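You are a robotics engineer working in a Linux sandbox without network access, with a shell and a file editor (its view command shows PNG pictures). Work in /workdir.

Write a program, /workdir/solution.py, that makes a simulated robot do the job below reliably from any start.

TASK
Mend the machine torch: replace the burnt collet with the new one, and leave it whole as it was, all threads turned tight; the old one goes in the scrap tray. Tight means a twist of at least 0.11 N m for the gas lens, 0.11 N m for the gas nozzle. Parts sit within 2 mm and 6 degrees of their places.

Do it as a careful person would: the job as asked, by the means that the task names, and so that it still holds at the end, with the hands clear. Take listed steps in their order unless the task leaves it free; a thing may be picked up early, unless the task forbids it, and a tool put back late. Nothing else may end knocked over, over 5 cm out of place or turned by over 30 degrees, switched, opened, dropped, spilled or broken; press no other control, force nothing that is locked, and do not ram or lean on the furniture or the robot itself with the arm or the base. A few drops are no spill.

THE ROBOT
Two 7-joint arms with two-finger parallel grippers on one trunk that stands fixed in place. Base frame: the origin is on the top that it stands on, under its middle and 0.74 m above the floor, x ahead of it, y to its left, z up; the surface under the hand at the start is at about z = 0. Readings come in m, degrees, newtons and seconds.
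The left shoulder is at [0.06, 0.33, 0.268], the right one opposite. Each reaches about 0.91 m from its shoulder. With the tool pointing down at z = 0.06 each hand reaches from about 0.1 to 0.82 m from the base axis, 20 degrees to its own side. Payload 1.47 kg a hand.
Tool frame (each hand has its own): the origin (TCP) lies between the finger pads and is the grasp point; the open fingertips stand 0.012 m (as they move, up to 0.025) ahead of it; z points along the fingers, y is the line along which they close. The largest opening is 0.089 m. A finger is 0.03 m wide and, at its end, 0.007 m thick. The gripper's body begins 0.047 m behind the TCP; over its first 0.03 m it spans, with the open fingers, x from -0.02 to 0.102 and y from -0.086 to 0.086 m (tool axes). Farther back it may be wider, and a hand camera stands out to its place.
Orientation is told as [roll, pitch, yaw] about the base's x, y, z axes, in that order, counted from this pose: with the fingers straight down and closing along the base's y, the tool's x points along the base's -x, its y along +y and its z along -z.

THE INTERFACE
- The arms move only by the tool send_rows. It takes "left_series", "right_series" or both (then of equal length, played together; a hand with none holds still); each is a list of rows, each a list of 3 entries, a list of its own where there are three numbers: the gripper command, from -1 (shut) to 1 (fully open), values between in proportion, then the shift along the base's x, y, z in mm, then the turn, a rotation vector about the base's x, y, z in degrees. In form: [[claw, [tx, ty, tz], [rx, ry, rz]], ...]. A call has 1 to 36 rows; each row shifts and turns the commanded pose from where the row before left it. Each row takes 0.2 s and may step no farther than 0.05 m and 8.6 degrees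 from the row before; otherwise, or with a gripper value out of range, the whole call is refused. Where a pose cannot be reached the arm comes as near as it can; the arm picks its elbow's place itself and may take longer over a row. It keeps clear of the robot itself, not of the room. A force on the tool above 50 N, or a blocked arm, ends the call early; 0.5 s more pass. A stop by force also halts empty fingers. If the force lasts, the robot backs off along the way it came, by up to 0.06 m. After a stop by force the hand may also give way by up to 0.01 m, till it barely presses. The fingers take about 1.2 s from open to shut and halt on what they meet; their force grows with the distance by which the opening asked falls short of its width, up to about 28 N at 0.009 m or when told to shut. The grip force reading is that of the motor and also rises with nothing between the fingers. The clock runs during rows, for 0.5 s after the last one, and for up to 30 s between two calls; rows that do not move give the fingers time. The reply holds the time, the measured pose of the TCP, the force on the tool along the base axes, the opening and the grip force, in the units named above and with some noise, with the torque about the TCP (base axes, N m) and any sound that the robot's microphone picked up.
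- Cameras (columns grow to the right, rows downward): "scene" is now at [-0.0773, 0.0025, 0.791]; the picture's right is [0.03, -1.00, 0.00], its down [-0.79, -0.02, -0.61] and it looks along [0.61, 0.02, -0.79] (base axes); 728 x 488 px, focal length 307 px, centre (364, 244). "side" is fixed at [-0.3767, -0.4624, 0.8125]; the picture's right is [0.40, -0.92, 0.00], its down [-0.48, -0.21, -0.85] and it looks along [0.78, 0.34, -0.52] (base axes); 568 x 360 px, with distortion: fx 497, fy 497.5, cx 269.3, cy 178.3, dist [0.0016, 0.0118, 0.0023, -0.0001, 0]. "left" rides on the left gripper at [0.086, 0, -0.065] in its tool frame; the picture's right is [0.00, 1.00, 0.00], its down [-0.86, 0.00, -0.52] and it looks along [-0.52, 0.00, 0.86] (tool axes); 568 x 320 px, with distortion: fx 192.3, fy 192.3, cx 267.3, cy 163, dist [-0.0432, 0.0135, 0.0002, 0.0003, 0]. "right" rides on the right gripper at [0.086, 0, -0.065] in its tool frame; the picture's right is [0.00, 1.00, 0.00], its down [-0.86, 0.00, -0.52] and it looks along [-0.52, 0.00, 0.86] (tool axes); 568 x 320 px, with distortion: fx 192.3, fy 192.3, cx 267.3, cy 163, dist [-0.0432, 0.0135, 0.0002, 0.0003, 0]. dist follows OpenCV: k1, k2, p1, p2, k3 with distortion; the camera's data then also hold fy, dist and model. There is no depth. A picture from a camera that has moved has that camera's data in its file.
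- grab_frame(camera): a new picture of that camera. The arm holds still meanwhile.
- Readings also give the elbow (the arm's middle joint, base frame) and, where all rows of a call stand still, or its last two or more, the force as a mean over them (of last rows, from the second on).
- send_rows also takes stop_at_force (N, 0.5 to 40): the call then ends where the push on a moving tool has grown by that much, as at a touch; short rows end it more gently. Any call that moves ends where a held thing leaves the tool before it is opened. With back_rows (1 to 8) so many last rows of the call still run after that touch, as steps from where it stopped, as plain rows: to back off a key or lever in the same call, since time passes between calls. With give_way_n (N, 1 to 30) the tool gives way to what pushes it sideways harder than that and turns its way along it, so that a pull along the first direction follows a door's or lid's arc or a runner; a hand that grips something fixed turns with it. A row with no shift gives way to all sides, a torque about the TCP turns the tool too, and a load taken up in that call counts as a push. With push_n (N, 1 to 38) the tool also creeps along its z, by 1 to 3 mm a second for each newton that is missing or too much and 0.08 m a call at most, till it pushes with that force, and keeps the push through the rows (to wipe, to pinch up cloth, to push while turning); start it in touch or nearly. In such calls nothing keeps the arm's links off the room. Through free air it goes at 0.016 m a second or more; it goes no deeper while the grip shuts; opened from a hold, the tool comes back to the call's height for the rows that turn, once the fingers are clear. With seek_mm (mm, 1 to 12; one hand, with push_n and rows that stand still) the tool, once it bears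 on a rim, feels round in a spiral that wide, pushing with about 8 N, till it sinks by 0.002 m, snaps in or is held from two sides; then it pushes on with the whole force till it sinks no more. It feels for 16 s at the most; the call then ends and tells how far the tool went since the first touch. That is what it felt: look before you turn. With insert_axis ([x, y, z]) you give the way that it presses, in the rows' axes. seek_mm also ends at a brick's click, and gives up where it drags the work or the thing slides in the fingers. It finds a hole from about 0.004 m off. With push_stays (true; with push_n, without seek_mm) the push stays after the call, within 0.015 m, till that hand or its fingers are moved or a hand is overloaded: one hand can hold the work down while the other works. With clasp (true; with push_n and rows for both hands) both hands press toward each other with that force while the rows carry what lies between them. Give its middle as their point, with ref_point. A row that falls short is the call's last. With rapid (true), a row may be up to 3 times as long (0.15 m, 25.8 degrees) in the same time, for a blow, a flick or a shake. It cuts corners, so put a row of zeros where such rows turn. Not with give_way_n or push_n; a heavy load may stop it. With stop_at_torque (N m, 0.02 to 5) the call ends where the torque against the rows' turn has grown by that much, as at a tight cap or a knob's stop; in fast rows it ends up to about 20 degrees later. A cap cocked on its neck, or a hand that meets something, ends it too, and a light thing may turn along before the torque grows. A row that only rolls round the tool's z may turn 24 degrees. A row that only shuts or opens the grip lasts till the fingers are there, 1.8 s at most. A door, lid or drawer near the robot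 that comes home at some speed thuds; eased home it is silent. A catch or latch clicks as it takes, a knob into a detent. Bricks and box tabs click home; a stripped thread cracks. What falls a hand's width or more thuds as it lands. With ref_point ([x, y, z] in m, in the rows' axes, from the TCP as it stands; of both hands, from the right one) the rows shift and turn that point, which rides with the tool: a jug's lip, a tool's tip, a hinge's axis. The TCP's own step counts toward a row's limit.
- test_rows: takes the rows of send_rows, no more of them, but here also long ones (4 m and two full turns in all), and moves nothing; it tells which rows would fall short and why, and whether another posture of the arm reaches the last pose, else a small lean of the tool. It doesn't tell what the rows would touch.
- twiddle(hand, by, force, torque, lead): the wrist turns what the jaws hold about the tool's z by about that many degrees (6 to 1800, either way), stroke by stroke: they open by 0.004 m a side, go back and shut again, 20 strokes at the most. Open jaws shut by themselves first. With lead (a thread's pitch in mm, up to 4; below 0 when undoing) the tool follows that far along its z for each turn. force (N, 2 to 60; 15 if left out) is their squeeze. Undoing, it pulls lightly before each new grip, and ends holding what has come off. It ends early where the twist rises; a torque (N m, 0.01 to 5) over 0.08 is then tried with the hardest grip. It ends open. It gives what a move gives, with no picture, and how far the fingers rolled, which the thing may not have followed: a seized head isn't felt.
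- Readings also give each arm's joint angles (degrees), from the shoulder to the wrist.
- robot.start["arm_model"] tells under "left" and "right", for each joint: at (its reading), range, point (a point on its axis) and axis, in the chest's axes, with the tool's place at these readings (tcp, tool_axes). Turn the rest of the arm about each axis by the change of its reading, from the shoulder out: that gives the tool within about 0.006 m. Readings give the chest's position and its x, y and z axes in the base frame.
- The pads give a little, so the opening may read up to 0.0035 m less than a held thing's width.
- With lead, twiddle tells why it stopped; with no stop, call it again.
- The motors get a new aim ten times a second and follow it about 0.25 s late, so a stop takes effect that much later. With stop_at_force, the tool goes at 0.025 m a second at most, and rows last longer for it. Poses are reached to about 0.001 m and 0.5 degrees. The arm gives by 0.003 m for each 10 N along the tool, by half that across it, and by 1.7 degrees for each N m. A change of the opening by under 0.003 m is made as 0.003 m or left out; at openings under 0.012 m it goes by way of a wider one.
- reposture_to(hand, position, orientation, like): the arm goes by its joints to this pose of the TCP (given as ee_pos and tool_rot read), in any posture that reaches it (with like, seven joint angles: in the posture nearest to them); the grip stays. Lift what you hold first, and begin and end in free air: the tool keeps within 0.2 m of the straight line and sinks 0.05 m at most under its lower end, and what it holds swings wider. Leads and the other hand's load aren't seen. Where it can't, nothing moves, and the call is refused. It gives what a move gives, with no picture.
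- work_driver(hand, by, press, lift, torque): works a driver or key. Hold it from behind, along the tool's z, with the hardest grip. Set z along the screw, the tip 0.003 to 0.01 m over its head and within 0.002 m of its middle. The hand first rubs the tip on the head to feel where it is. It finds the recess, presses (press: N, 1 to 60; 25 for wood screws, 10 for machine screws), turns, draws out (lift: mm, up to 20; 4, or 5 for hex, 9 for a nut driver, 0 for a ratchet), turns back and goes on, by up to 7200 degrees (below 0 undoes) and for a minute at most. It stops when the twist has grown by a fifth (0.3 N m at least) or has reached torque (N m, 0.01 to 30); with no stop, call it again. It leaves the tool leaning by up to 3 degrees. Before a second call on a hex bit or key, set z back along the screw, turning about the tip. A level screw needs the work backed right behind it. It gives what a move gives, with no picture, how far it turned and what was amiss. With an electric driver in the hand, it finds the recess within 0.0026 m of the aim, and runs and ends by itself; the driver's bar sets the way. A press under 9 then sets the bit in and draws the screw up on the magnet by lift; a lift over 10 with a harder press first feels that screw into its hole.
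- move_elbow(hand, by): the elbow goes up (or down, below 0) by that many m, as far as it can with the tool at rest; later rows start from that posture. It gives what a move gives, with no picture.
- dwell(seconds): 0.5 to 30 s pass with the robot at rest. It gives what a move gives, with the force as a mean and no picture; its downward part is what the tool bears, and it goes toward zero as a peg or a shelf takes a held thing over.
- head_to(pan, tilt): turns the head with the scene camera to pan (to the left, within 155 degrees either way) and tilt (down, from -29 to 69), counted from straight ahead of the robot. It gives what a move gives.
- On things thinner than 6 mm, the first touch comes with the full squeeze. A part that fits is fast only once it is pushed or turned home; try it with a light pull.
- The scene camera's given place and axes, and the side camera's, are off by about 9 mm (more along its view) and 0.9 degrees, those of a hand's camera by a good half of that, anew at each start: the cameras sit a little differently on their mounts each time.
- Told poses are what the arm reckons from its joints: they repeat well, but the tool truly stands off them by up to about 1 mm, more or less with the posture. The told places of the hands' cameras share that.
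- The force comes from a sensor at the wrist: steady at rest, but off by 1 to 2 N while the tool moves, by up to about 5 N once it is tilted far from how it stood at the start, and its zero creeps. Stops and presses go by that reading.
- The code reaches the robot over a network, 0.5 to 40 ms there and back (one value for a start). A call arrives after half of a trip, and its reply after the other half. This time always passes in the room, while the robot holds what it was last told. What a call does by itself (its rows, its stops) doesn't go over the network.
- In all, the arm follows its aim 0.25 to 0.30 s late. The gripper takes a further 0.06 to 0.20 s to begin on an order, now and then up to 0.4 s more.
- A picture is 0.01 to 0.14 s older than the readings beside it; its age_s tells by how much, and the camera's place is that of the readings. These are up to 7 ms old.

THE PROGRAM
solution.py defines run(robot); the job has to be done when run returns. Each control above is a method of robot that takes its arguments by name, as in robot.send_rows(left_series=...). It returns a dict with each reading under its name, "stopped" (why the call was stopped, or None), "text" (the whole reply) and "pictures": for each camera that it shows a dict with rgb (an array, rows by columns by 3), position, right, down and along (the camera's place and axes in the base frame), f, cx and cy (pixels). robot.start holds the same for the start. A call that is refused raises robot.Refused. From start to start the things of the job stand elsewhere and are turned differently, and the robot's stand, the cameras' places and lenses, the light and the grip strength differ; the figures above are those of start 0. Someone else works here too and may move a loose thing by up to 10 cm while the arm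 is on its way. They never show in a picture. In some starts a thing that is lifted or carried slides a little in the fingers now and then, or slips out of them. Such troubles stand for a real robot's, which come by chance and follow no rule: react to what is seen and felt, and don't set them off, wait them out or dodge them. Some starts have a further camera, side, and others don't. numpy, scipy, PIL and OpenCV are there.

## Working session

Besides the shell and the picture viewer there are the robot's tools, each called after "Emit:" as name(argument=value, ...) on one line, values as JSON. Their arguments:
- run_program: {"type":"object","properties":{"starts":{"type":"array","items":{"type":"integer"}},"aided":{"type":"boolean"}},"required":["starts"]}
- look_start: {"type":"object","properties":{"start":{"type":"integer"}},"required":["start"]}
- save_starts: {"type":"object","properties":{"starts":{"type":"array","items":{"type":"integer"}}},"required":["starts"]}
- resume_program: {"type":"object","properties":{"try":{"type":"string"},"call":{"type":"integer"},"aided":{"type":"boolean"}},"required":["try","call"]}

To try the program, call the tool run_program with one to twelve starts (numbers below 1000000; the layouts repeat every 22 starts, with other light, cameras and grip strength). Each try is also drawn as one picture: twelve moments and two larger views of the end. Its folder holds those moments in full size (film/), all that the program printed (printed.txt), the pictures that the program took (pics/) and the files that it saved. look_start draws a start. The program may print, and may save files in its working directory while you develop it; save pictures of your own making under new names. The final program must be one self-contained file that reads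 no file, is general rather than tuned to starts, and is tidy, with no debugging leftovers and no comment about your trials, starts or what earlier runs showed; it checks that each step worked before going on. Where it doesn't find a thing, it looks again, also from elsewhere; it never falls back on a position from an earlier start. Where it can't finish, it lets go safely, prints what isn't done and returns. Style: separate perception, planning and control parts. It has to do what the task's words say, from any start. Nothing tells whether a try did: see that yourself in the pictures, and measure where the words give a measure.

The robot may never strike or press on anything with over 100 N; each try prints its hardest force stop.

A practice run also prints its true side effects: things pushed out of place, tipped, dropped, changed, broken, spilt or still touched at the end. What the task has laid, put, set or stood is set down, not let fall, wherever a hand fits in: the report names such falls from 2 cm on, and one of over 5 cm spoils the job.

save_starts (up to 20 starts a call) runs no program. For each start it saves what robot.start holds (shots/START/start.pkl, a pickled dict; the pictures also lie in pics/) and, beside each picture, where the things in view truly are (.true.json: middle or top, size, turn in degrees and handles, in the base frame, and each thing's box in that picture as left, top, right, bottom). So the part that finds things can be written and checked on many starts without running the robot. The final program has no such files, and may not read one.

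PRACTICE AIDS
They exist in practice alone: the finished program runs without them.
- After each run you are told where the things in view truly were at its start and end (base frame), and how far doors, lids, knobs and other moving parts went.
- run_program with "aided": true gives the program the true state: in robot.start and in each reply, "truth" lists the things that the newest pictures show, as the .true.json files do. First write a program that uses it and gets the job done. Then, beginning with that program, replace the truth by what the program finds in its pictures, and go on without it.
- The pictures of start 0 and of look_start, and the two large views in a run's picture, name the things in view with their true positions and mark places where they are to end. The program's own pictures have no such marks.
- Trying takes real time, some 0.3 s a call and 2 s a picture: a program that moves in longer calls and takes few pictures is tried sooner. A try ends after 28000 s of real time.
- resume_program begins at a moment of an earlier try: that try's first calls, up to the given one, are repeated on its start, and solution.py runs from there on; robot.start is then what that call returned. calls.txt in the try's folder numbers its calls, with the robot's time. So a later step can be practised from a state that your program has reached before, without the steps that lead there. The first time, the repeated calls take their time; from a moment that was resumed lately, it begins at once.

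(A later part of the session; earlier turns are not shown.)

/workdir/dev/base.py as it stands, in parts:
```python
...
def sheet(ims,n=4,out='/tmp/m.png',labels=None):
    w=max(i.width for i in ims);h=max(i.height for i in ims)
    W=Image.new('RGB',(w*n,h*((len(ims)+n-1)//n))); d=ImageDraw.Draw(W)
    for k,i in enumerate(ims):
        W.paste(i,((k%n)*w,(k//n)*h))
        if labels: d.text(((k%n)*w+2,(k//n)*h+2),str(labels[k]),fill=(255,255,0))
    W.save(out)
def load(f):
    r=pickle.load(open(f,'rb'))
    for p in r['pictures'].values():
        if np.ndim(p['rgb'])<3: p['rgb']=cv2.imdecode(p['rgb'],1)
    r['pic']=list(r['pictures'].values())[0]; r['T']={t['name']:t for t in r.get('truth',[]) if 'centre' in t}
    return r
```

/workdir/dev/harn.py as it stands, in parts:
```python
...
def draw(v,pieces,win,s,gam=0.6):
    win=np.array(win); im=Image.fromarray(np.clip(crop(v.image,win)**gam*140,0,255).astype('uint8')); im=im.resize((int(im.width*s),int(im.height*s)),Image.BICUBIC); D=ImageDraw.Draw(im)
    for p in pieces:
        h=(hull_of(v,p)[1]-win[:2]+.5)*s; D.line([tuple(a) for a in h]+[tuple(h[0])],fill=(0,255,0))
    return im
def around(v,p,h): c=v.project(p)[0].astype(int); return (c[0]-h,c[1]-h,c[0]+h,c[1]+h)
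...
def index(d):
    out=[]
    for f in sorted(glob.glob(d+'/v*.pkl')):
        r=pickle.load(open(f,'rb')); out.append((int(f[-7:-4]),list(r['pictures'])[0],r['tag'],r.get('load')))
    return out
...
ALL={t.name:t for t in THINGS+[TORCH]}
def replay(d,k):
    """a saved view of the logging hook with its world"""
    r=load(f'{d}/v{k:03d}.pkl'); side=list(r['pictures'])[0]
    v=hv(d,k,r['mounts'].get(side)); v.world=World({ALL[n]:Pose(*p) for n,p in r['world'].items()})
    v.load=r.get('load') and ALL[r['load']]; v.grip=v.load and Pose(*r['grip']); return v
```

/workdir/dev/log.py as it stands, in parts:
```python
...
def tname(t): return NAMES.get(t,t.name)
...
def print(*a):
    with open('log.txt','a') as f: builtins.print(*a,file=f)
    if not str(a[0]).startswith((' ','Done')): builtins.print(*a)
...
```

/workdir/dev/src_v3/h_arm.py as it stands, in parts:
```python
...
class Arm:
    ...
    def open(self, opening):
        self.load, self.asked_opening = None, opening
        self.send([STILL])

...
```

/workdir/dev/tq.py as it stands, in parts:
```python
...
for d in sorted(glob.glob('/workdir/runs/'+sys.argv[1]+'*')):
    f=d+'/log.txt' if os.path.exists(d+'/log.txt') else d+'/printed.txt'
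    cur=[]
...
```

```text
truly, at the end (base frame, m): insulator ring middle [0.513, 0.265, 0.088], turned 45.0 degrees; new collet middle [0.431, 0.108, 0.005], turned 114.0 degrees; wire guide middle [0.461, 0.383, 0.026], turned -48.0 degrees; gas lens middle [0.513, 0.265, 0.117], turned 175.0 degrees; gas nozzle middle [0.546, 0.167, 0.018], turned -120.0 degrees; scrap top [0.298, 0.193, 0.004], turned 33.0 degrees; leaflet middle [0.463, 0.548, 0.133], turned 34.0 degrees
DROP wire guide [0.5239 0.3095 0.1717]
zoo: the wire guide has left the fingers
CASE wire guide 9 [np.float64(0.4531), np.float64(0.3409), np.float64(0.2059)]
TRUE {'name': 'wire guide', 'centre': [0.461, 0.383, 0.026], 'size': [0.053, 0.036, 0.07], 'yaw': -48.0, 'tilt': 89, 'foot_top_z': [-0.001, 0.054]}
DROP gas nozzle [0.5137 0.2661 0.1779]
zoo: the gas nozzle has left the fingers
CASE gas nozzle 16 [np.float64(0.525), np.float64(0.255), np.float64(0.2124)]
TRUE {'name': 'gas nozzle', 'centre': [0.513, 0.265, 0.122], 'size': [0.036, 0.036, 0.054], 'yaw': 171.0, 'tilt': 0, 'foot_top_z': [0.095, 0.149]}
DROP gas nozzle [0.5975 0.1807 0.172 ]
zoo: the gas nozzle has left the fingers
CASE gas nozzle 23 [np.float64(0.5979), np.float64(0.1808), np.float64(0.1167)]
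TRUE {'name': 'gas nozzle', 'centre': [0.546, 0.167, 0.018], 'size': [0.036, 0.036, 0.054], 'yaw': -120.0, 'tilt': 90, 'foot_top_z': [-0.005, 0.042]}
DROP gas lens [0.5141 0.2658 0.1781]
zoo: the gas lens has left the fingers
CASE gas lens 30 [np.float64(0.514), np.float64(0.2659), np.float64(0.208)]
TRUE {'name': 'gas lens', 'centre': [0.513, 0.265, 0.117], 'size': [0.022, 0.022, 0.026], 'yaw': 172.0, 'tilt': 0, 'foot_top_z': [0.104, 0.13]}
zoo: the gas lens has left the fingers
CASE gas lens 37 [np.float64(0.5131), np.float64(0.2661), np.float64(0.1745)]
TRUE {'name': 'gas lens', 'centre': [0.513, 0.265, 0.117], 'size': [0.022, 0.022, 0.026], 'yaw': 175.0, 'tilt': 0, 'foot_top_z': [0.104, 0.13]}
zoo: the fingers have missed the electrode
zoo: the fingers have missed the burnt collet
DROP new collet [0.4599 0.1091 0.1252]
zoo: the new collet has left the fingers
CASE new collet 46 [np.float64(0.4872), np.float64(0.1883), np.float64(0.1757)]
TRUE {'name': 'new collet', 'centre': [0.431, 0.108, 0.005], 'size': [0.013, 0.013, 0.031], 'yaw': 114.0, 'tilt': 85, 'foot_top_z': [-0.004, 0.015]}

start 524: the program ran to its end; ended at 518 s after 255 calls; force stops 0; side effects: wj lens was dropped, not set down; wj guide was dropped, not set down; wj nozzle was dropped, not set down; picture: runs/025_start524/film.png
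truly, at the start (base frame, m): insulator ring middle [0.6, -0.025, 0.088], turned 0.0 degrees; new collet middle [0.542, -0.162, 0.016], turned 90.0 degrees; wire guide middle [0.634, -0.025, 0.12], turned 0.0 degrees; gas lens middle [0.6, -0.025, 0.112], turned 0.0 degrees; gas nozzle middle [0.6, -0.025, 0.118], turned 0.0 degrees; scrap top [0.39, 0.1, 0.004], turned 0.0 degrees; slotted block middle [0.4, -0.175, 0.014], turned 9.0 degrees; scrap tray middle [0.39, 0.1, 0.013], turned 0.0 degrees; spares holder middle [0.41, -0.02, 0.015], turned 0.0 degrees
truly, at the end (base frame, m): insulator ring middle [0.6, -0.025, 0.088], turned 0.0 degrees; new collet middle [0.542, -0.161, 0.016], turned 127.0 degrees; wire guide middle [0.741, -0.012, 0.012], turned -134.0 degrees; gas lens middle [0.587, -0.387, 0.011], turned 1.0 degrees; gas nozzle middle [0.844, -0.074, 0.027], turned 7.0 degrees; burnt collet middle [0.398, 0.098, 0.009], turned 62.0 degrees; scrap top [0.39, 0.1, 0.004], turned 0.0 degrees
DROP wire guide [ 0.6382 -0.1435  0.1426]
zoo: the wire guide has left the fingers
CASE wire guide 9 [np.float64(0.6378), np.float64(-0.1448), np.float64(0.1165)]
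TRUE {'name': 'wire guide', 'centre': [0.741, -0.012, 0.012], 'size': [0.053, 0.036, 0.07], 'yaw': -134.0, 'tilt': 67, 'foot_top_z': [-0.026, 0.05]}
DROP gas nozzle [ 0.6371 -0.1452  0.1719]
zoo: the gas nozzle has left the fingers
CASE gas nozzle 16 [np.float64(0.6371), np.float64(-0.1452), np.float64(0.1172)]
TRUE {'name': 'gas nozzle', 'centre': [0.844, -0.074, 0.027], 'size': [0.036, 0.036, 0.054], 'yaw': 7.0, 'tilt': 0, 'foot_top_z': [0.0, 0.054]}
DROP gas lens [ 0.619  -0.0846  0.1746]
zoo: the gas lens has left the fingers
CASE gas lens 23 [np.float64(0.6266), np.float64(-0.1073), np.float64(0.2043)]
TRUE {'name': 'gas lens', 'centre': [0.587, -0.387, 0.011], 'size': [0.022, 0.022, 0.026], 'yaw': 1.0, 'tilt': 90, 'foot_top_z': [-0.004, 0.027]}
zoo: the electrode has left the fingers
CASE electrode 30 [np.float64(0.599), np.float64(-0.0243), np.float64(0.2076)]
TRUE {'name': 'pointed tungsten electrode', 'centre': [0.6, -0.025, 0.118], 'size': [0.004, 0.004, 0.067], 'yaw': 28.0, 'tilt': 0, 'foot_top_z': [0.085, 0.152]}
DROP electrode [ 0.5152 -0.0208  0.1417]
zoo: the electrode has left the fingers
CASE electrode 37 [np.float64(0.4598), np.float64(-0.0184), np.float64(0.2067)]
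TRUE {'name': 'pointed tungsten electrode', 'centre': [0.434, -0.011, 0.032], 'size': [0.004, 0.004, 0.067], 'yaw': 84.0, 'tilt': 90, 'foot_top_z': [0.029, 0.035]}
DROP burnt collet [0.3896 0.101  0.1118]
zoo: the burnt collet has left the fingers
CASE burnt collet 44 [np.float64(0.3897), np.float64(0.1012), np.float64(0.1292)]
TRUE {'name': 'burnt collet', 'centre': [0.398, 0.098, 0.009], 'size': [0.013, 0.013, 0.031], 'yaw': 62.0, 'tilt': 85, 'foot_top_z': [0.0, 0.019]}
DROP new collet [ 0.5414 -0.1614  0.1231]
zoo: the new collet has left the fingers
CASE new collet 51 [np.float64(0.565), np.float64(-0.1073), np.float64(0.1729)]
TRUE {'name': 'new collet', 'centre': [0.542, -0.161, 0.016], 'size': [0.013, 0.013, 0.031], 'yaw': 127.0, 'tilt': 0, 'foot_top_z': [0.0, 0.031]}

start 525: the program ran to its end; ended at 522 s after 260 calls; force stops 0; side effects: wj collet old was dropped, not set down; wj nozzle was dropped, not set down; wj lens was dropped, not set down; wj guide was dropped, not set down; picture: runs/025_start525/film.png
truly, at the start (base frame, m): new collet middle [0.351, 0.199, 0.016], turned -153.0 degrees; wire guide middle [0.225, -0.134, 0.12], turned -90.0 degrees; gas lens middle [0.225, -0.1, 0.112], turned -90.0 degrees; gas nozzle middle [0.225, -0.1, 0.118], turned -90.0 degrees; scrap top [0.35, 0.11, 0.004], turned -90.0 degrees; leaflet middle [0.538, -0.045, 0.133], turned -96.0 degrees; scrap tray middle [0.35, 0.11, 0.013], turned -90.0 degrees; spares holder middle [0.23, 0.09, 0.015], turned -90.0 degrees
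truly, at the end (base frame, m): insulator ring middle [0.225, -0.1, 0.088], turned -90.0 degrees; new collet middle [0.285, 0.045, 0.016], turned -145.0 degrees; pointed tungsten electrode middle [0.243, -0.014, 0.008], turned -21.0 degrees; wire guide middle [0.375, 0.007, 0.035], turned -132.0 degrees; gas lens middle [0.38, -0.162, 0.011], turned 116.0 degrees; gas nozzle middle [0.398, -0.096, 0.018], turned 103.0 degrees; burnt collet middle [0.283, 0.006, 0.005], turned 28.0 degrees; scrap top [0.35, 0.11, 0.004], turned -90.0 degrees
DROP wire guide [ 0.3459 -0.1013  0.1422]
zoo: the wire guide has left the fingers
CASE wire guide 9 [np.float64(0.3453), np.float64(-0.1006), np.float64(0.1171)]
TRUE {'name': 'wire guide', 'centre': [0.352, -0.086, 0.035], 'size': [0.053, 0.036, 0.07], 'yaw': -131.0, 'tilt': 0, 'foot_top_z': [0.0, 0.07]}
DROP gas nozzle [ 0.2647 -0.1413  0.1763]
zoo: the gas nozzle has left the fingers
CASE gas nozzle 16 [np.float64(0.2887), np.float64(-0.1651), np.float64(0.2103)]
TRUE {'name': 'gas nozzle', 'centre': [0.398, -0.096, 0.018], 'size': [0.036, 0.036, 0.054], 'yaw': 103.0, 'tilt': 90, 'foot_top_z': [-0.003, 0.039]}
DROP gas lens [ 0.2768 -0.154   0.176 ]
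zoo: the gas lens has left the fingers
CASE gas lens 23 [np.float64(0.2989), np.float64(-0.176), np.float64(0.2052)]
TRUE {'name': 'gas lens', 'centre': [0.38, -0.162, 0.011], 'size': [0.022, 0.022, 0.026], 'yaw': 116.0, 'tilt': 90, 'foot_top_z': [-0.005, 0.027]}
DROP electrode [ 0.225  -0.1008  0.1427]
zoo: the electrode has left the fingers
CASE electrode 30 [np.float64(0.2249), np.float64(-0.1012), np.float64(0.2071)]
TRUE {'name': 'pointed tungsten electrode', 'centre': [0.225, -0.1, 0.118], 'size': [0.004, 0.004, 0.067], 'yaw': -96.0, 'tilt': 0, 'foot_top_z': [0.085, 0.152]}
DROP electrode [ 0.2276 -0.044   0.1415]
zoo: the electrode has left the fingers
CASE electrode 37 [np.float64(0.2309), np.float64(0.0388), np.float64(0.2065)]
TRUE {'name': 'pointed tungsten electrode', 'centre': [0.25, -0.018, 0.008], 'size': [0.004, 0.004, 0.067], 'yaw': -16.0, 'tilt': 104, 'foot_top_z': [-0.002, 0.019]}
DROP burnt collet [ 0.2663 -0.0304  0.1242]
zoo: the burnt collet has left the fingers
CASE burnt collet 44 [np.float64(0.3081), np.float64(0.0391), np.float64(0.1647)]
TRUE {'name': 'burnt collet', 'centre': [0.283, 0.006, 0.005], 'size': [0.013, 0.013, 0.031], 'yaw': 28.0, 'tilt': 85, 'foot_top_z': [-0.004, 0.015]}
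DROP new collet [0.2923 0.0631 0.11  ]
zoo: the new collet has left the fingers
CASE new collet 52 [np.float64(0.2589), np.float64(-0.0191), np.float64(0.1674)]
TRUE {'name': 'new collet', 'centre': [0.285, 0.045, 0.016], 'size': [0.013, 0.013, 0.031], 'yaw': -145.0, 'tilt': 0, 'foot_top_z': [0.0, 0.031]}

start 526: the program ran to its end; ended at 520 s after 255 calls; force stops 0; side effects: wj collet old was dropped, not set down; wj lens was dropped, not set down; wj guide was dropped, not set down; wj nozzle was dropped, not set down; picture: runs/025_start526/film.png
truly, at the start (base frame, m): insulator ring middle [0.65, -0.025, 0.088], turned 0.0 degrees; new collet middle [0.564, 0.025, 0.016], turned -105.0 degrees; wire guide middle [0.684, -0.025, 0.12], turned 0.0 degrees; gas nozzle middle [0.65, -0.025, 0.118], turned 0.0 degrees; scrap top [0.44, 0.1, 0.004], turned 0.0 degrees; slotted block middle [0.45, -0.175, 0.014], turned 9.0 degrees; scrap tray middle [0.44, 0.1, 0.013], turned 0.0 degrees; spares holder middle [0.46, -0.02, 0.015], turned 0.0 degrees
truly, at the end (base frame, m): insulator ring middle [0.65, -0.025, 0.088], turned 0.0 degrees; new collet middle [0.565, 0.092, 0.005], turned -157.0 degrees; pointed tungsten electrode middle [0.479, -0.012, 0.032], turned -94.0 degrees; wire guide middle [0.748, -0.3, 0.018], turned -11.0 degrees; gas lens middle [0.543, -0.14, 0.013], turned -46.0 degrees; gas nozzle middle [0.654, -0.142, 0.027], turned 0.0 degrees; burnt collet middle [0.522, 0.05, 0.016], turned 20.0 degrees; scrap top [0.44, 0.1, 0.004], turned 0.0 degrees
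zoo: the wire guide has left the fingers
CASE wire guide 9 [np.float64(0.6705), np.float64(-0.0851), np.float64(0.2065)]
TRUE {'name': 'wire guide', 'centre': [0.748, -0.3, 0.018], 'size': [0.053, 0.036, 0.07], 'yaw': -11.0, 'tilt': 90, 'foot_top_z': [0.0, 0.036]}
DROP gas nozzle [ 0.6519 -0.1443  0.1716]
zoo: the gas nozzle has left the fingers
CASE gas nozzle 16 [np.float64(0.6521), np.float64(-0.145), np.float64(0.1174)]
TRUE {'name': 'gas nozzle', 'centre': [0.654, -0.142, 0.027], 'size': [0.036, 0.036, 0.054], 'yaw': 0.0, 'tilt': 0, 'foot_top_z': [0.0, 0.054]}
DROP gas lens [ 0.553  -0.1473  0.1501]
zoo: the gas lens has left the fingers
CASE gas lens 23 [np.float64(0.5529), np.float64(-0.147), np.float64(0.1118)]
TRUE {'name': 'gas lens', 'centre': [0.543, -0.14, 0.013], 'size': [0.022, 0.022, 0.026], 'yaw': -46.0, 'tilt': 0, 'foot_top_z': [0.0, 0.026]}
DROP electrode [ 0.6491 -0.0252  0.1418]
zoo: the electrode has left the fingers
CASE electrode 30 [np.float64(0.6495), np.float64(-0.0253), np.float64(0.2059)]
TRUE {'name': 'pointed tungsten electrode', 'centre': [0.65, -0.025, 0.118], 'size': [0.004, 0.004, 0.067], 'yaw': -21.0, 'tilt': 0, 'foot_top_z': [0.085, 0.152]}
DROP electrode [ 0.5097 -0.0239  0.1128]
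zoo: the electrode has left the fingers
CASE electrode 37 [np.float64(0.5091), np.float64(-0.0242), np.float64(0.1463)]
TRUE {'name': 'pointed tungsten electrode', 'centre': [0.479, -0.012, 0.032], 'size': [0.004, 0.004, 0.067], 'yaw': -94.0, 'tilt': 90, 'foot_top_z': [0.03, 0.034]}
DROP burnt collet [0.5544 0.0276 0.1228]
zoo: the burnt collet has left the fingers
CASE burnt collet 44 [np.float64(0.4816), np.float64(0.0676), np.float64(0.1629)]
TRUE {'name': 'burnt collet', 'centre': [0.522, 0.05, 0.016], 'size': [0.013, 0.013, 0.031], 'yaw': 20.0, 'tilt': 0, 'foot_top_z': [0.0, 0.031]}
DROP new collet [0.5631 0.0258 0.1233]
zoo: the new collet has left the fingers
CASE new collet 51 [np.float64(0.6281), np.float64(-0.0121), np.float64(0.1762)]
TRUE {'name': 'new collet', 'centre': [0.565, 0.092, 0.005], 'size': [0.013, 0.013, 0.031], 'yaw': -157.0, 'tilt': 85, 'foot_top_z': [-0.004, 0.015]}

start 527: the program ran to its end; ended at 568 s after 283 calls; force stops 0; side effects: wj collet old was dropped, not set down; wj lens was dropped, not set down; wj nozzle was dropped, not set down; wj guide was dropped, not set down; picture: runs/025_start527/film.png
truly, at the start (base frame, m): insulator ring middle [0.6, -0.025, 0.088], turned 0.0 degrees; new collet middle [0.472, -0.122, 0.016], turned -47.0 degrees; wire guide middle [0.634, -0.025, 0.12], turned 0.0 degrees; gas nozzle middle [0.6, -0.025, 0.118], turned 0.0 degrees; scrap top [0.39, 0.1, 0.004], turned 0.0 degrees; slotted block middle [0.4, -0.175, 0.014], turned 9.0 degrees; scrap tray middle [0.39, 0.1, 0.013], turned 0.0 degrees; spares holder middle [0.41, -0.02, 0.015], turned 0.0 degrees; leaflet middle [0.625, 0.282, 0.133], turned -7.0 degrees
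truly, at the end (base frame, m): insulator ring middle [0.6, -0.025, 0.088], turned 0.0 degrees; new collet middle [0.471, -0.124, 0.016], turned -23.0 degrees; wire guide middle [0.597, -0.125, 0.035], turned 20.0 degrees; gas lens middle [0.391, -0.263, 0.011], turned 146.0 degrees; gas nozzle middle [0.55, 0.072, 0.027], turned 49.0 degrees; scrap top [0.39, 0.1, 0.004], turned 0.0 degrees
DROP wire guide [ 0.6462 -0.0246  0.15  ]
zoo: the wire guide has left the fingers
CASE wire guide 9 [np.float64(0.6369), np.float64(-0.0483), np.float64(0.2069)]
TRUE {'name': 'wire guide', 'centre': [0.634, -0.025, 0.12], 'size': [0.053, 0.036, 0.07], 'yaw': 0.0, 'tilt': 0, 'foot_top_z': [0.085, 0.155]}
DROP wire guide [ 0.6084 -0.1204  0.1721]
zoo: the wire guide has left the fingers
CASE wire guide 16 [np.float64(0.599), np.float64(-0.1447), np.float64(0.1835)]
TRUE {'name': 'wire guide', 'centre': [0.597, -0.125, 0.035], 'size': [0.053, 0.036, 0.07], 'yaw': 20.0, 'tilt': 0, 'foot_top_z': [0.0, 0.07]}
DROP gas nozzle [0.5603 0.055  0.1736]
zoo: the gas nozzle has left the fingers
CASE gas nozzle 23 [np.float64(0.5457), np.float64(0.086), np.float64(0.2075)]
TRUE {'name': 'gas nozzle', 'centre': [0.55, 0.072, 0.027], 'size': [0.036, 0.036, 0.054], 'yaw': 49.0, 'tilt': 0, 'foot_top_z': [0.0, 0.054]}
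DROP gas lens [ 0.5483 -0.1444  0.1726]
zoo: the gas lens has left the fingers
CASE gas lens 30 [np.float64(0.5395), np.float64(-0.1645), np.float64(0.2021)]
TRUE {'name': 'gas lens', 'centre': [0.391, -0.263, 0.011], 'size': [0.022, 0.022, 0.026], 'yaw': 146.0, 'tilt': 90, 'foot_top_z': [-0.005, 0.027]}
DROP electrode [ 0.6003 -0.0241  0.1422]
zoo: the electrode has left the fingers
CASE electrode 37 [np.float64(0.5998), np.float64(-0.0242), np.float64(0.2059)]
TRUE {'name': 'pointed tungsten electrode', 'centre': [0.6, -0.025, 0.118], 'size': [0.004, 0.004, 0.067], 'yaw': 6.0, 'tilt': 0, 'foot_top_z': [0.085, 0.152]}
DROP electrode [ 0.4599 -0.0203  0.1125]
zoo: the electrode has left the fingers
CASE electrode 44 [np.float64(0.4593), np.float64(-0.0202), np.float64(0.1469)]
TRUE {'name': 'pointed tungsten electrode', 'centre': [0.461, -0.018, 0.04], 'size': [0.004, 0.004, 0.067], 'yaw': 44.0, 'tilt': 4, 'foot_top_z': [0.006, 0.073]}
DROP burnt collet [0.3887 0.0988 0.1117]
zoo: the burnt collet has left the fingers
CASE burnt collet 51 [np.float64(0.3886), np.float64(0.1002), np.float64(0.1283)]
TRUE {'name': 'burnt collet', 'centre': [0.387, 0.101, 0.02], 'size': [0.013, 0.013, 0.031], 'yaw': 104.0, 'tilt': 0, 'foot_top_z': [0.004, 0.035]}
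DROP new collet [ 0.472  -0.1226  0.0633]
zoo: the new collet has left the fingers
CASE new collet 58 [np.float64(0.4722), np.float64(-0.122), np.float64(0.1695)]
TRUE {'name': 'new collet', 'centre': [0.471, -0.124, 0.016], 'size': [0.013, 0.013, 0.031], 'yaw': -23.0, 'tilt': 0, 'foot_top_z': [0.0, 0.031]}

start 528: the program ran to its end; ended at 572 s after 285 calls; force stops 0; side effects: wj collet old was dropped, not set down; wj lens was dropped, not set down; wj guide was dropped, not set down; wj nozzle was dropped, not set down; picture: runs/025_start528/film.png
truly, at the start (base frame, m): insulator ring middle [0.6, -0.075, 0.088], turned 0.0 degrees; new collet middle [0.429, -0.155, 0.016], turned -41.0 degrees; wire guide middle [0.634, -0.075, 0.12], turned 0.0 degrees; gas nozzle middle [0.6, -0.075, 0.118], turned 0.0 degrees; scrap top [0.39, 0.05, 0.004], turned 0.0 degrees; slotted block middle [0.4, -0.225, 0.014], turned 9.0 degrees; scrap tray middle [0.39, 0.05, 0.013], turned 0.0 degrees; leaflet middle [0.598, 0.224, 0.133], turned 1.0 degrees; spares holder middle [0.41, -0.07, 0.015], turned 0.0 degrees
truly, at the end (base frame, m): insulator ring middle [0.6, -0.075, 0.088], turned 0.0 degrees; new collet middle [0.525, -0.077, 0.011], turned 110.0 degrees; pointed tungsten electrode middle [0.341, -0.132, 0.002], turned -64.0 degrees; wire guide middle [0.445, -0.101, 0.029], turned -109.0 degrees; gas lens middle [0.577, 0.017, 0.011], turned -25.0 degrees; gas nozzle middle [0.602, -0.179, 0.027], turned 14.0 degrees; burnt collet middle [0.421, 0.026, 0.02], turned 81.0 degrees; scrap top [0.39, 0.05, 0.004], turned 0.0 degrees
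DROP wire guide [ 0.6278 -0.1233  0.1715]
zoo: the wire guide has left the fingers
CASE wire guide 9 [np.float64(0.6015), np.float64(-0.1961), np.float64(0.2063)]
TRUE {'name': 'wire guide', 'centre': [0.445, -0.101, 0.029], 'size': [0.053, 0.036, 0.07], 'yaw': -117.0, 'tilt': 90, 'foot_top_z': [0.002, 0.055]}
DROP gas nozzle [ 0.6014 -0.1792  0.1728]
zoo: the gas nozzle has left the fingers
CASE gas nozzle 16 [np.float64(0.6012), np.float64(-0.1947), np.float64(0.2069)]
TRUE {'name': 'gas nozzle', 'centre': [0.602, -0.179, 0.027], 'size': [0.036, 0.036, 0.054], 'yaw': 14.0, 'tilt': 0, 'foot_top_z': [0.0, 0.054]}
DROP gas lens [ 0.6006 -0.0746  0.1777]
zoo: the gas lens has left the fingers
CASE gas lens 23 [np.float64(0.6008), np.float64(-0.0749), np.float64(0.208)]
TRUE {'name': 'gas lens', 'centre': [0.6, -0.075, 0.117], 'size': [0.022, 0.022, 0.026], 'yaw': 115.0, 'tilt': 0, 'foot_top_z': [0.104, 0.13]}
DROP gas lens [0.5829 0.0267 0.173 ]
zoo: the gas lens has left the fingers
CASE gas lens 30 [np.float64(0.5785), np.float64(0.0447), np.float64(0.2029)]
TRUE {'name': 'gas lens', 'centre': [0.577, 0.017, 0.011], 'size': [0.022, 0.022, 0.026], 'yaw': -25.0, 'tilt': 90, 'foot_top_z': [-0.003, 0.026]}
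DROP electrode [ 0.4603 -0.0717  0.112 ]
zoo: the electrode has left the fingers
CASE electrode 37 [np.float64(0.4603), np.float64(-0.0719), np.float64(0.1461)]
TRUE {'name': 'pointed tungsten electrode', 'centre': [0.341, -0.132, 0.002], 'size': [0.004, 0.004, 0.067], 'yaw': -64.0, 'tilt': 90, 'foot_top_z': [0.0, 0.004]}
DROP burnt collet [0.4578 0.0055 0.1182]
zoo: the burnt collet has left the fingers
CASE burnt collet 44 [np.float64(0.3881), np.float64(0.0458), np.float64(0.1588)]
TRUE {'name': 'burnt collet', 'centre': [0.421, 0.026, 0.02], 'size': [0.013, 0.013, 0.031], 'yaw': 81.0, 'tilt': 0, 'foot_top_z': [0.004, 0.035]}
DROP new collet [ 0.4935 -0.1258  0.1263]
zoo: the new collet has left the fingers
CASE new collet 51 [np.float64(0.5575), np.float64(-0.095), np.float64(0.1755)]
TRUE {'name': 'new collet', 'centre': [0.525, -0.077, 0.011], 'size': [0.013, 0.013, 0.031], 'yaw': 110.0, 'tilt': 61, 'foot_top_z': [-0.004, 0.025]}

start 529: the program ran to its end; ended at 514 s after 258 calls; force stops 0; side effects: wj nozzle was dropped, not set down; wj lens was dropped, not set down; wj guide was dropped, not set down; picture: runs/025_start529/film.png
truly, at the start (base frame, m): insulator ring middle [0.65, -0.075, 0.088], turned 0.0 degrees; new collet middle [0.554, 0.008, 0.016], turned -46.0 degrees; wire guide middle [0.684, -0.075, 0.12], turned 0.0 degrees; gas nozzle middle [0.65, -0.075, 0.118], turned 0.0 degrees; scrap top [0.44, 0.05, 0.004], turned 0.0 degrees; slotted block middle [0.45, -0.225, 0.014], turned 9.0 degrees; spares holder middle [0.46, -0.07, 0.015], turned 0.0 degrees; scrap tray middle [0.44, 0.05, 0.013], turned 0.0 degrees
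truly, at the end (base frame, m): insulator ring middle [0.65, -0.075, 0.088], turned 0.0 degrees; new collet middle [0.553, 0.007, 0.016], turned -29.0 degrees; pointed tungsten electrode middle [0.459, -0.011, 0.002], turned 82.0 degrees; wire guide middle [0.75, -0.161, 0.026], turned -56.0 degrees; gas lens middle [0.58, -0.182, 0.011], turned 5.0 degrees; gas nozzle middle [0.655, -0.256, 0.018], turned -176.0 degrees; burnt collet middle [0.464, 0.03, 0.02], turned 12.0 degrees; scrap top [0.44, 0.05, 0.004], turned 0.0 degrees
DROP wire guide [ 0.6885 -0.0782  0.1546]
zoo: the wire guide has left the fingers
CASE wire guide 9 [np.float64(0.6631), np.float64(-0.0888), np.float64(0.2692)]
TRUE {'name': 'wire guide', 'centre': [0.75, -0.161, 0.026], 'size': [0.053, 0.036, 0.07], 'yaw': -56.0, 'tilt': 89, 'foot_top_z': [-0.001, 0.054]}
DROP gas nozzle [ 0.651  -0.1213  0.1755]
zoo: the gas nozzle has left the fingers
CASE gas nozzle 16 [np.float64(0.6515), np.float64(-0.1493), np.float64(0.2098)]
TRUE {'name': 'gas nozzle', 'centre': [0.655, -0.256, 0.018], 'size': [0.036, 0.036, 0.054], 'yaw': -176.0, 'tilt': 90, 'foot_top_z': [-0.004, 0.04]}
DROP gas lens [ 0.5848 -0.157   0.174 ]
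zoo: the gas lens has left the fingers
CASE gas lens 23 [np.float64(0.5655), np.float64(-0.181), np.float64(0.2036)]
TRUE {'name': 'gas lens', 'centre': [0.58, -0.182, 0.011], 'size': [0.022, 0.022, 0.026], 'yaw': 5.0, 'tilt': 90, 'foot_top_z': [-0.004, 0.027]}
DROP electrode [ 0.5091 -0.0728  0.1412]
zoo: the electrode has left the fingers
CASE electrode 30 [np.float64(0.5093), np.float64(-0.0725), np.float64(0.1463)]
TRUE {'name': 'pointed tungsten electrode', 'centre': [0.459, -0.011, 0.002], 'size': [0.004, 0.004, 0.067], 'yaw': 82.0, 'tilt': 90, 'foot_top_z': [0.0, 0.004]}
DROP burnt collet [ 0.65   -0.0755  0.1305]
zoo: the burnt collet has left the fingers
CASE burnt collet 37 [np.float64(0.6072), np.float64(-0.0512), np.float64(0.1743)]
TRUE {'name': 'burnt collet', 'centre': [0.65, -0.075, 0.102], 'size': [0.013, 0.013, 0.031], 'yaw': -49.0, 'tilt': 0, 'foot_top_z': [0.086, 0.117]}
DROP burnt collet [ 0.5216 -0.0029  0.1196]
zoo: the burnt collet has left the fingers
CASE burnt collet 44 [np.float64(0.4576), np.float64(0.0339), np.float64(0.1603)]
TRUE {'name': 'burnt collet', 'centre': [0.464, 0.03, 0.02], 'size': [0.013, 0.013, 0.031], 'yaw': 12.0, 'tilt': 0, 'foot_top_z': [0.004, 0.035]}
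DROP new collet [0.5547 0.0076 0.0785]
zoo: the new collet has left the fingers
CASE new collet 51 [np.float64(0.5543), np.float64(0.0078), np.float64(0.1699)]
TRUE {'name': 'new collet', 'centre': [0.553, 0.007, 0.016], 'size': [0.013, 0.013, 0.031], 'yaw': -29.0, 'tilt': 0, 'foot_top_z': [0.0, 0.031]}

start 530: the program ran to its end; ended at 618 s after 310 calls; force stops 0; side effects: wj collet old was dropped, not set down; wj lens was dropped, not set down; wj guide was dropped, not set down; wj nozzle was dropped, not set down; picture: runs/025_start530/film.png
truly, at the start (base frame, m): insulator ring middle [0.225, -0.1, 0.088], turned -90.0 degrees; new collet middle [0.165, 0.004, 0.016], turned -131.0 degrees; pointed tungsten electrode middle [0.225, -0.1, 0.118], turned -90.0 degrees; wire guide middle [0.225, -0.134, 0.12], turned -90.0 degrees; gas nozzle middle [0.225, -0.1, 0.118], turned -90.0 degrees; scrap top [0.35, 0.11, 0.004], turned -90.0 degrees; leaflet middle [0.542, -0.099, 0.133], turned -84.0 degrees; scrap tray middle [0.35, 0.11, 0.013], turned -90.0 degrees; spares holder middle [0.23, 0.09, 0.015], turned -90.0 degrees; slotted block middle [0.075, 0.1, 0.014], turned -81.0 degrees
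truly, at the end (base frame, m): insulator ring middle [0.225, -0.1, 0.088], turned -90.0 degrees; new collet middle [0.211, 0.002, 0.005], turned 118.0 degrees; pointed tungsten electrode middle [0.22, 0.035, 0.032], turned 5.0 degrees; wire guide middle [0.356, -0.092, 0.035], turned -135.0 degrees; gas lens middle [0.339, -0.035, 0.011], turned 41.0 degrees; gas nozzle middle [0.344, -0.224, 0.027], turned -100.0 degrees; burnt collet middle [0.347, 0.099, 0.02], turned -105.0 degrees; scrap top [0.35, 0.11, 0.004], turned -90.0 degrees
DROP wire guide [ 0.3467 -0.1013  0.1723]
zoo: the wire guide has left the fingers
CASE wire guide 9 [np.float64(0.3464), np.float64(-0.1014), np.float64(0.1608)]
TRUE {'name': 'wire guide', 'centre': [0.356, -0.092, 0.035], 'size': [0.053, 0.036, 0.07], 'yaw': -135.0, 'tilt': 0, 'foot_top_z': [0.0, 0.07]}
DROP gas nozzle [ 0.3436 -0.2223  0.1722]
zoo: the gas nozzle has left the fingers
CASE gas nozzle 16 [np.float64(0.3435), np.float64(-0.2222), np.float64(0.1474)]
TRUE {'name': 'gas nozzle', 'centre': [0.344, -0.224, 0.027], 'size': [0.036, 0.036, 0.054], 'yaw': -100.0, 'tilt': 0, 'foot_top_z': [0.0, 0.054]}
DROP gas lens [ 0.2255 -0.0999  0.1779]
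zoo: the gas lens has left the fingers
CASE gas lens 23 [np.float64(0.2673), np.float64(-0.0766), np.float64(0.2071)]
TRUE {'name': 'gas lens', 'centre': [0.225, -0.1, 0.117], 'size': [0.022, 0.022, 0.026], 'yaw': 19.0, 'tilt': 0, 'foot_top_z': [0.104, 0.13]}
DROP gas lens [ 0.3521 -0.0299  0.1721]
zoo: the gas lens has left the fingers
CASE gas lens 30 [np.float64(0.3662), np.float64(-0.0225), np.float64(0.1809)]
TRUE {'name': 'gas lens', 'centre': [0.339, -0.035, 0.011], 'size': [0.022, 0.022, 0.026], 'yaw': 41.0, 'tilt': 90, 'foot_top_z': [-0.003, 0.026]}
DROP electrode [ 0.2277 -0.0439  0.1415]
zoo: the electrode has left the fingers
CASE electrode 37 [np.float64(0.232), np.float64(0.0402), np.float64(0.2065)]
TRUE {'name': 'pointed tungsten electrode', 'centre': [0.22, 0.035, 0.032], 'size': [0.004, 0.004, 0.067], 'yaw': 5.0, 'tilt': 90, 'foot_top_z': [0.03, 0.034]}
DROP burnt collet [ 0.2252 -0.1006  0.1312]
zoo: the burnt collet has left the fingers
CASE burnt collet 44 [np.float64(0.2529), np.float64(-0.0538), np.float64(0.174)]
TRUE {'name': 'burnt collet', 'centre': [0.225, -0.1, 0.102], 'size': [0.013, 0.013, 0.031], 'yaw': -124.0, 'tilt': 0, 'foot_top_z': [0.086, 0.117]}
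DROP burnt collet [0.3377 0.0864 0.114 ]
zoo: the burnt collet has left the fingers
CASE burnt collet 51 [np.float64(0.3519), np.float64(0.1096), np.float64(0.129)]
TRUE {'name': 'burnt collet', 'centre': [0.347, 0.099, 0.02], 'size': [0.013, 0.013, 0.031], 'yaw': -105.0, 'tilt': 0, 'foot_top_z': [0.004, 0.035]}
DROP new collet [0.1656 0.0042 0.1236]
zoo: the new collet has left the fingers
CASE new collet 58 [np.float64(0.2015), np.float64(-0.0589), np.float64(0.1747)]
TRUE {'name': 'new collet', 'centre': [0.211, 0.002, 0.005], 'size': [0.013, 0.013, 0.031], 'yaw': 118.0, 'tilt': 85, 'foot_top_z': [-0.004, 0.015]}

start 533: the program ran to its end; ended at 463 s after 227 calls; force stops 0; side effects: wj lens was dropped, not set down; wj guide was dropped, not set down; wj nozzle was dropped, not set down; picture: runs/025_start533/film.png
truly, at the start (base frame, m): insulator ring middle [0.225, -0.1, 0.088], turned -90.0 degrees; new collet middle [0.104, -0.02, 0.016], turned -130.0 degrees; wire guide middle [0.225, -0.134, 0.12], turned -90.0 degrees; gas nozzle middle [0.225, -0.1, 0.118], turned -90.0 degrees; scrap top [0.35, 0.11, 0.004], turned -90.0 degrees; leaflet middle [0.538, -0.236, 0.133], turned -93.0 degrees; scrap tray middle [0.35, 0.11, 0.013], turned -90.0 degrees; spares holder middle [0.23, 0.09, 0.015], turned -90.0 degrees
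truly, at the end (base frame, m): insulator ring middle [0.225, -0.1, 0.088], turned -90.0 degrees; new collet middle [0.104, -0.02, 0.016], turned -126.0 degrees; pointed tungsten electrode middle [0.285, -0.016, 0.002], turned -48.0 degrees; wire guide middle [0.334, -0.095, 0.035], turned -119.0 degrees; gas lens middle [0.346, 0.007, 0.011], turned 2.0 degrees; gas nozzle middle [0.345, -0.219, 0.027], turned -104.0 degrees; burnt collet middle [0.226, -0.052, 0.017], turned -132.0 degrees; scrap top [0.35, 0.11, 0.004], turned -90.0 degrees
DROP wire guide [ 0.3049 -0.1136  0.1721]
zoo: the wire guide has left the fingers
CASE wire guide 9 [np.float64(0.3443), np.float64(-0.0988), np.float64(0.2066)]
TRUE {'name': 'wire guide', 'centre': [0.334, -0.095, 0.035], 'size': [0.053, 0.036, 0.07], 'yaw': -119.0, 'tilt': 0, 'foot_top_z': [0.0, 0.07]}
DROP gas nozzle [ 0.3449 -0.2178  0.1717]
zoo: the gas nozzle has left the fingers
CASE gas nozzle 16 [np.float64(0.3448), np.float64(-0.2187), np.float64(0.1471)]
TRUE {'name': 'gas nozzle', 'centre': [0.345, -0.219, 0.027], 'size': [0.036, 0.036, 0.054], 'yaw': -104.0, 'tilt': 0, 'foot_top_z': [0.0, 0.054]}
DROP gas lens [ 0.3352 -0.0236  0.1727]
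zoo: the gas lens has left the fingers
CASE gas lens 23 [np.float64(0.3438), np.float64(-0.018), np.float64(0.1721)]
TRUE {'name': 'gas lens', 'centre': [0.346, 0.007, 0.011], 'size': [0.022, 0.022, 0.026], 'yaw': 2.0, 'tilt': 90, 'foot_top_z': [-0.004, 0.027]}
DROP electrode [ 0.2267 -0.0145  0.1414]
zoo: the electrode has left the fingers
CASE electrode 30 [np.float64(0.2289), np.float64(0.0414), np.float64(0.2061)]
TRUE {'name': 'pointed tungsten electrode', 'centre': [0.285, -0.016, 0.002], 'size': [0.004, 0.004, 0.067], 'yaw': -48.0, 'tilt': 90, 'foot_top_z': [-0.001, 0.005]}
DROP burnt collet [ 0.2384 -0.0748  0.1281]
zoo: the burnt collet has left the fingers
CASE burnt collet 37 [np.float64(0.2794), np.float64(-0.0049), np.float64(0.169)]
TRUE {'name': 'burnt collet', 'centre': [0.226, -0.052, 0.017], 'size': [0.013, 0.013, 0.031], 'yaw': -132.0, 'tilt': 85, 'foot_top_z': [0.008, 0.027]}
DROP new collet [ 0.1036 -0.0195  0.0327]
zoo: the new collet has left the fingers
CASE new collet 44 [np.float64(0.1032), np.float64(-0.0193), np.float64(0.0799)]
TRUE {'name': 'new collet', 'centre': [0.104, -0.02, 0.016], 'size': [0.013, 0.013, 0.031], 'yaw': -126.0, 'tilt': 0, 'foot_top_z': [0.0, 0.031]}
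```

```bash
cd /workdir
cat > dev/cases.py <<'E'
exec(open('/workdir/dev/harn.py').read())
import re
def cases(pat='/workdir/runs/025_start*'):
    out=[]
    for d in sorted(glob.glob(pat)):
        idx={k:(side,tag) for k,side,tag,_ in index(d)}
        for line in open(d+'/log.txt'):
            m=re.match(r'CASE (.*?) (\d+) (\[.*\])',line)
            if m:
                k=int(m[2]); ks={'wide':[],'close':[]}
                while k in idx and idx[k][1] in('wide','close','mend'):
                    if idx[k][1] in ks: ks[idx[k][1]].append(k)
                    k+=1
                c=dict(d=d,name=m[1],near=np.array(eval(m[3])),**ks); c['id']=d[-3:]+'/'+m[2]
                out.append(c)
    return out
def views_of(c,kind): return [replay(c['d'],k) for k in c[kind]]
def truth_of(c):
    t=None
    for k in c['wide']+c['close']:
        r=pickle.load(open(f"{c['d']}/v{k:03d}.pkl",'rb')); t={x['name']:x for x in r.get('truth',[])}.get(tname(ALL[c['name']]),t)
    return t
E
cat > /tmp/s1.py <<'E'
exec(open('/workdir/dev/cases.py').read())
C=cases(); pickle.dump([dict(c,t=truth_of(c)) for c in C],open('/workdir/dev/cases.pkl','wb'))
ims=[];lab=[]
for c in C:
    t=truth_of(c); 
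    if len(c['close'])<3 or len(c['wide'])<3: print(c['id'],c['name'],c['wide'],c['close'],t['centre'])
    if c['name']=='electrode':
        vs=views_of(c,'close')
        for v in vs: ims.append(draw(v,[],around(v,t['centre'],40),2.5)); lab.append(f"{c['id']} {t['tilt']}")
        while len(ims)%3: ims.append(Image.new('RGB',(200,200))); lab.append('')
print(len(C))
sheet(ims,9,labels=lab)
E
python3 /tmp/s1.py
```

```text
530/58 new collet [58, 59] [60, 61, 62] [0.211, 0.002, 0.005]
533/44 new collet [44, 45] [46, 47] [0.104, -0.02, 0.016]
85
```

View /tmp/m.png

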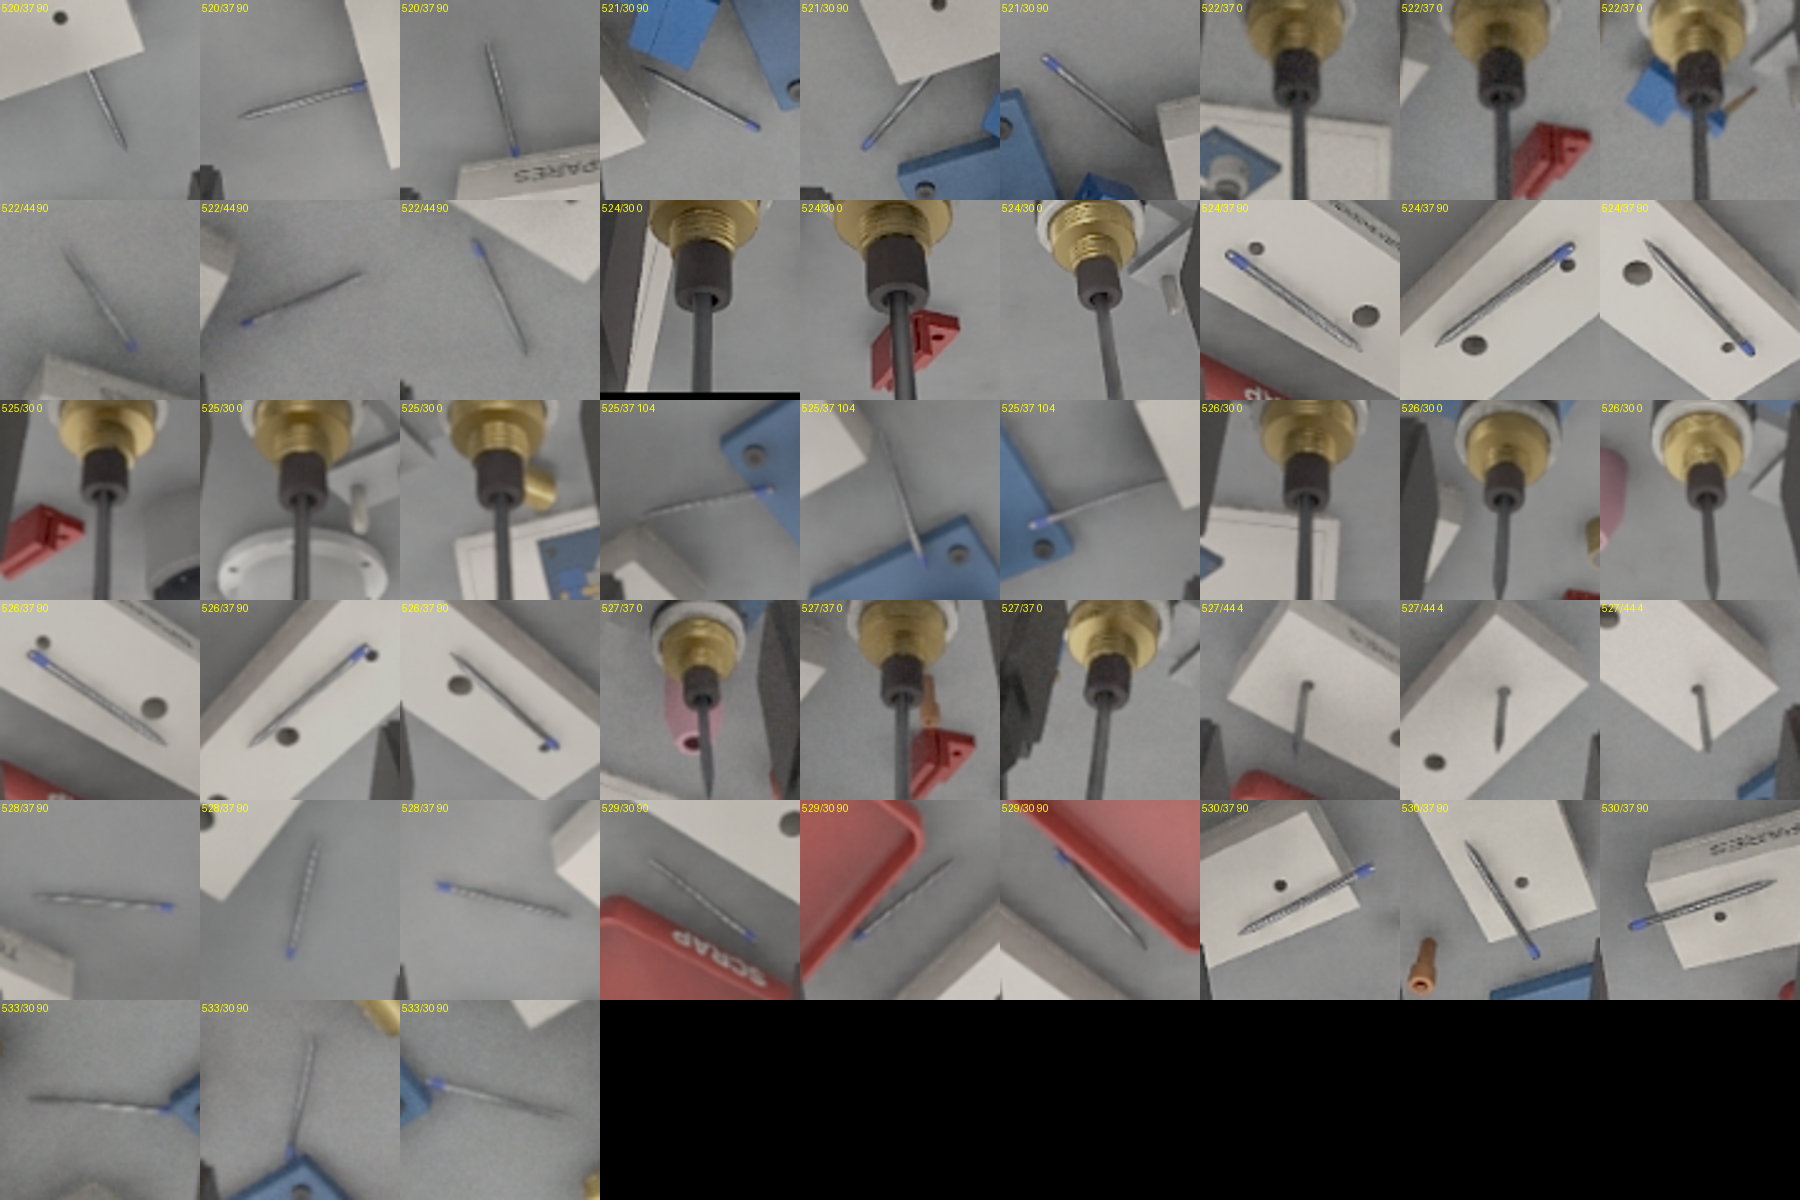

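```bash
cd /workdir; cat > /tmp/s1.py <<'E'
exec(open('/workdir/dev/cases.py').read())
C=pickle.load(open('/workdir/dev/cases.pkl','rb'))
ims=[];lab=[]
for c in C:
    t=c['t']
    if c['name'] in('wire guide','gas lens') and t['centre'][2]<0.08 and (t['tilt']>5):
        vs=views_of(c,'close')
        for v in vs: ims.append(draw(v,[],around(v,t['centre'],40),2.5)); lab.append(f"{c['id']} {t['tilt']} {t['yaw']}")
sheet(ims,9,labels=lab)
E
python3 /tmp/s1.py
```

```text
(no output)
```

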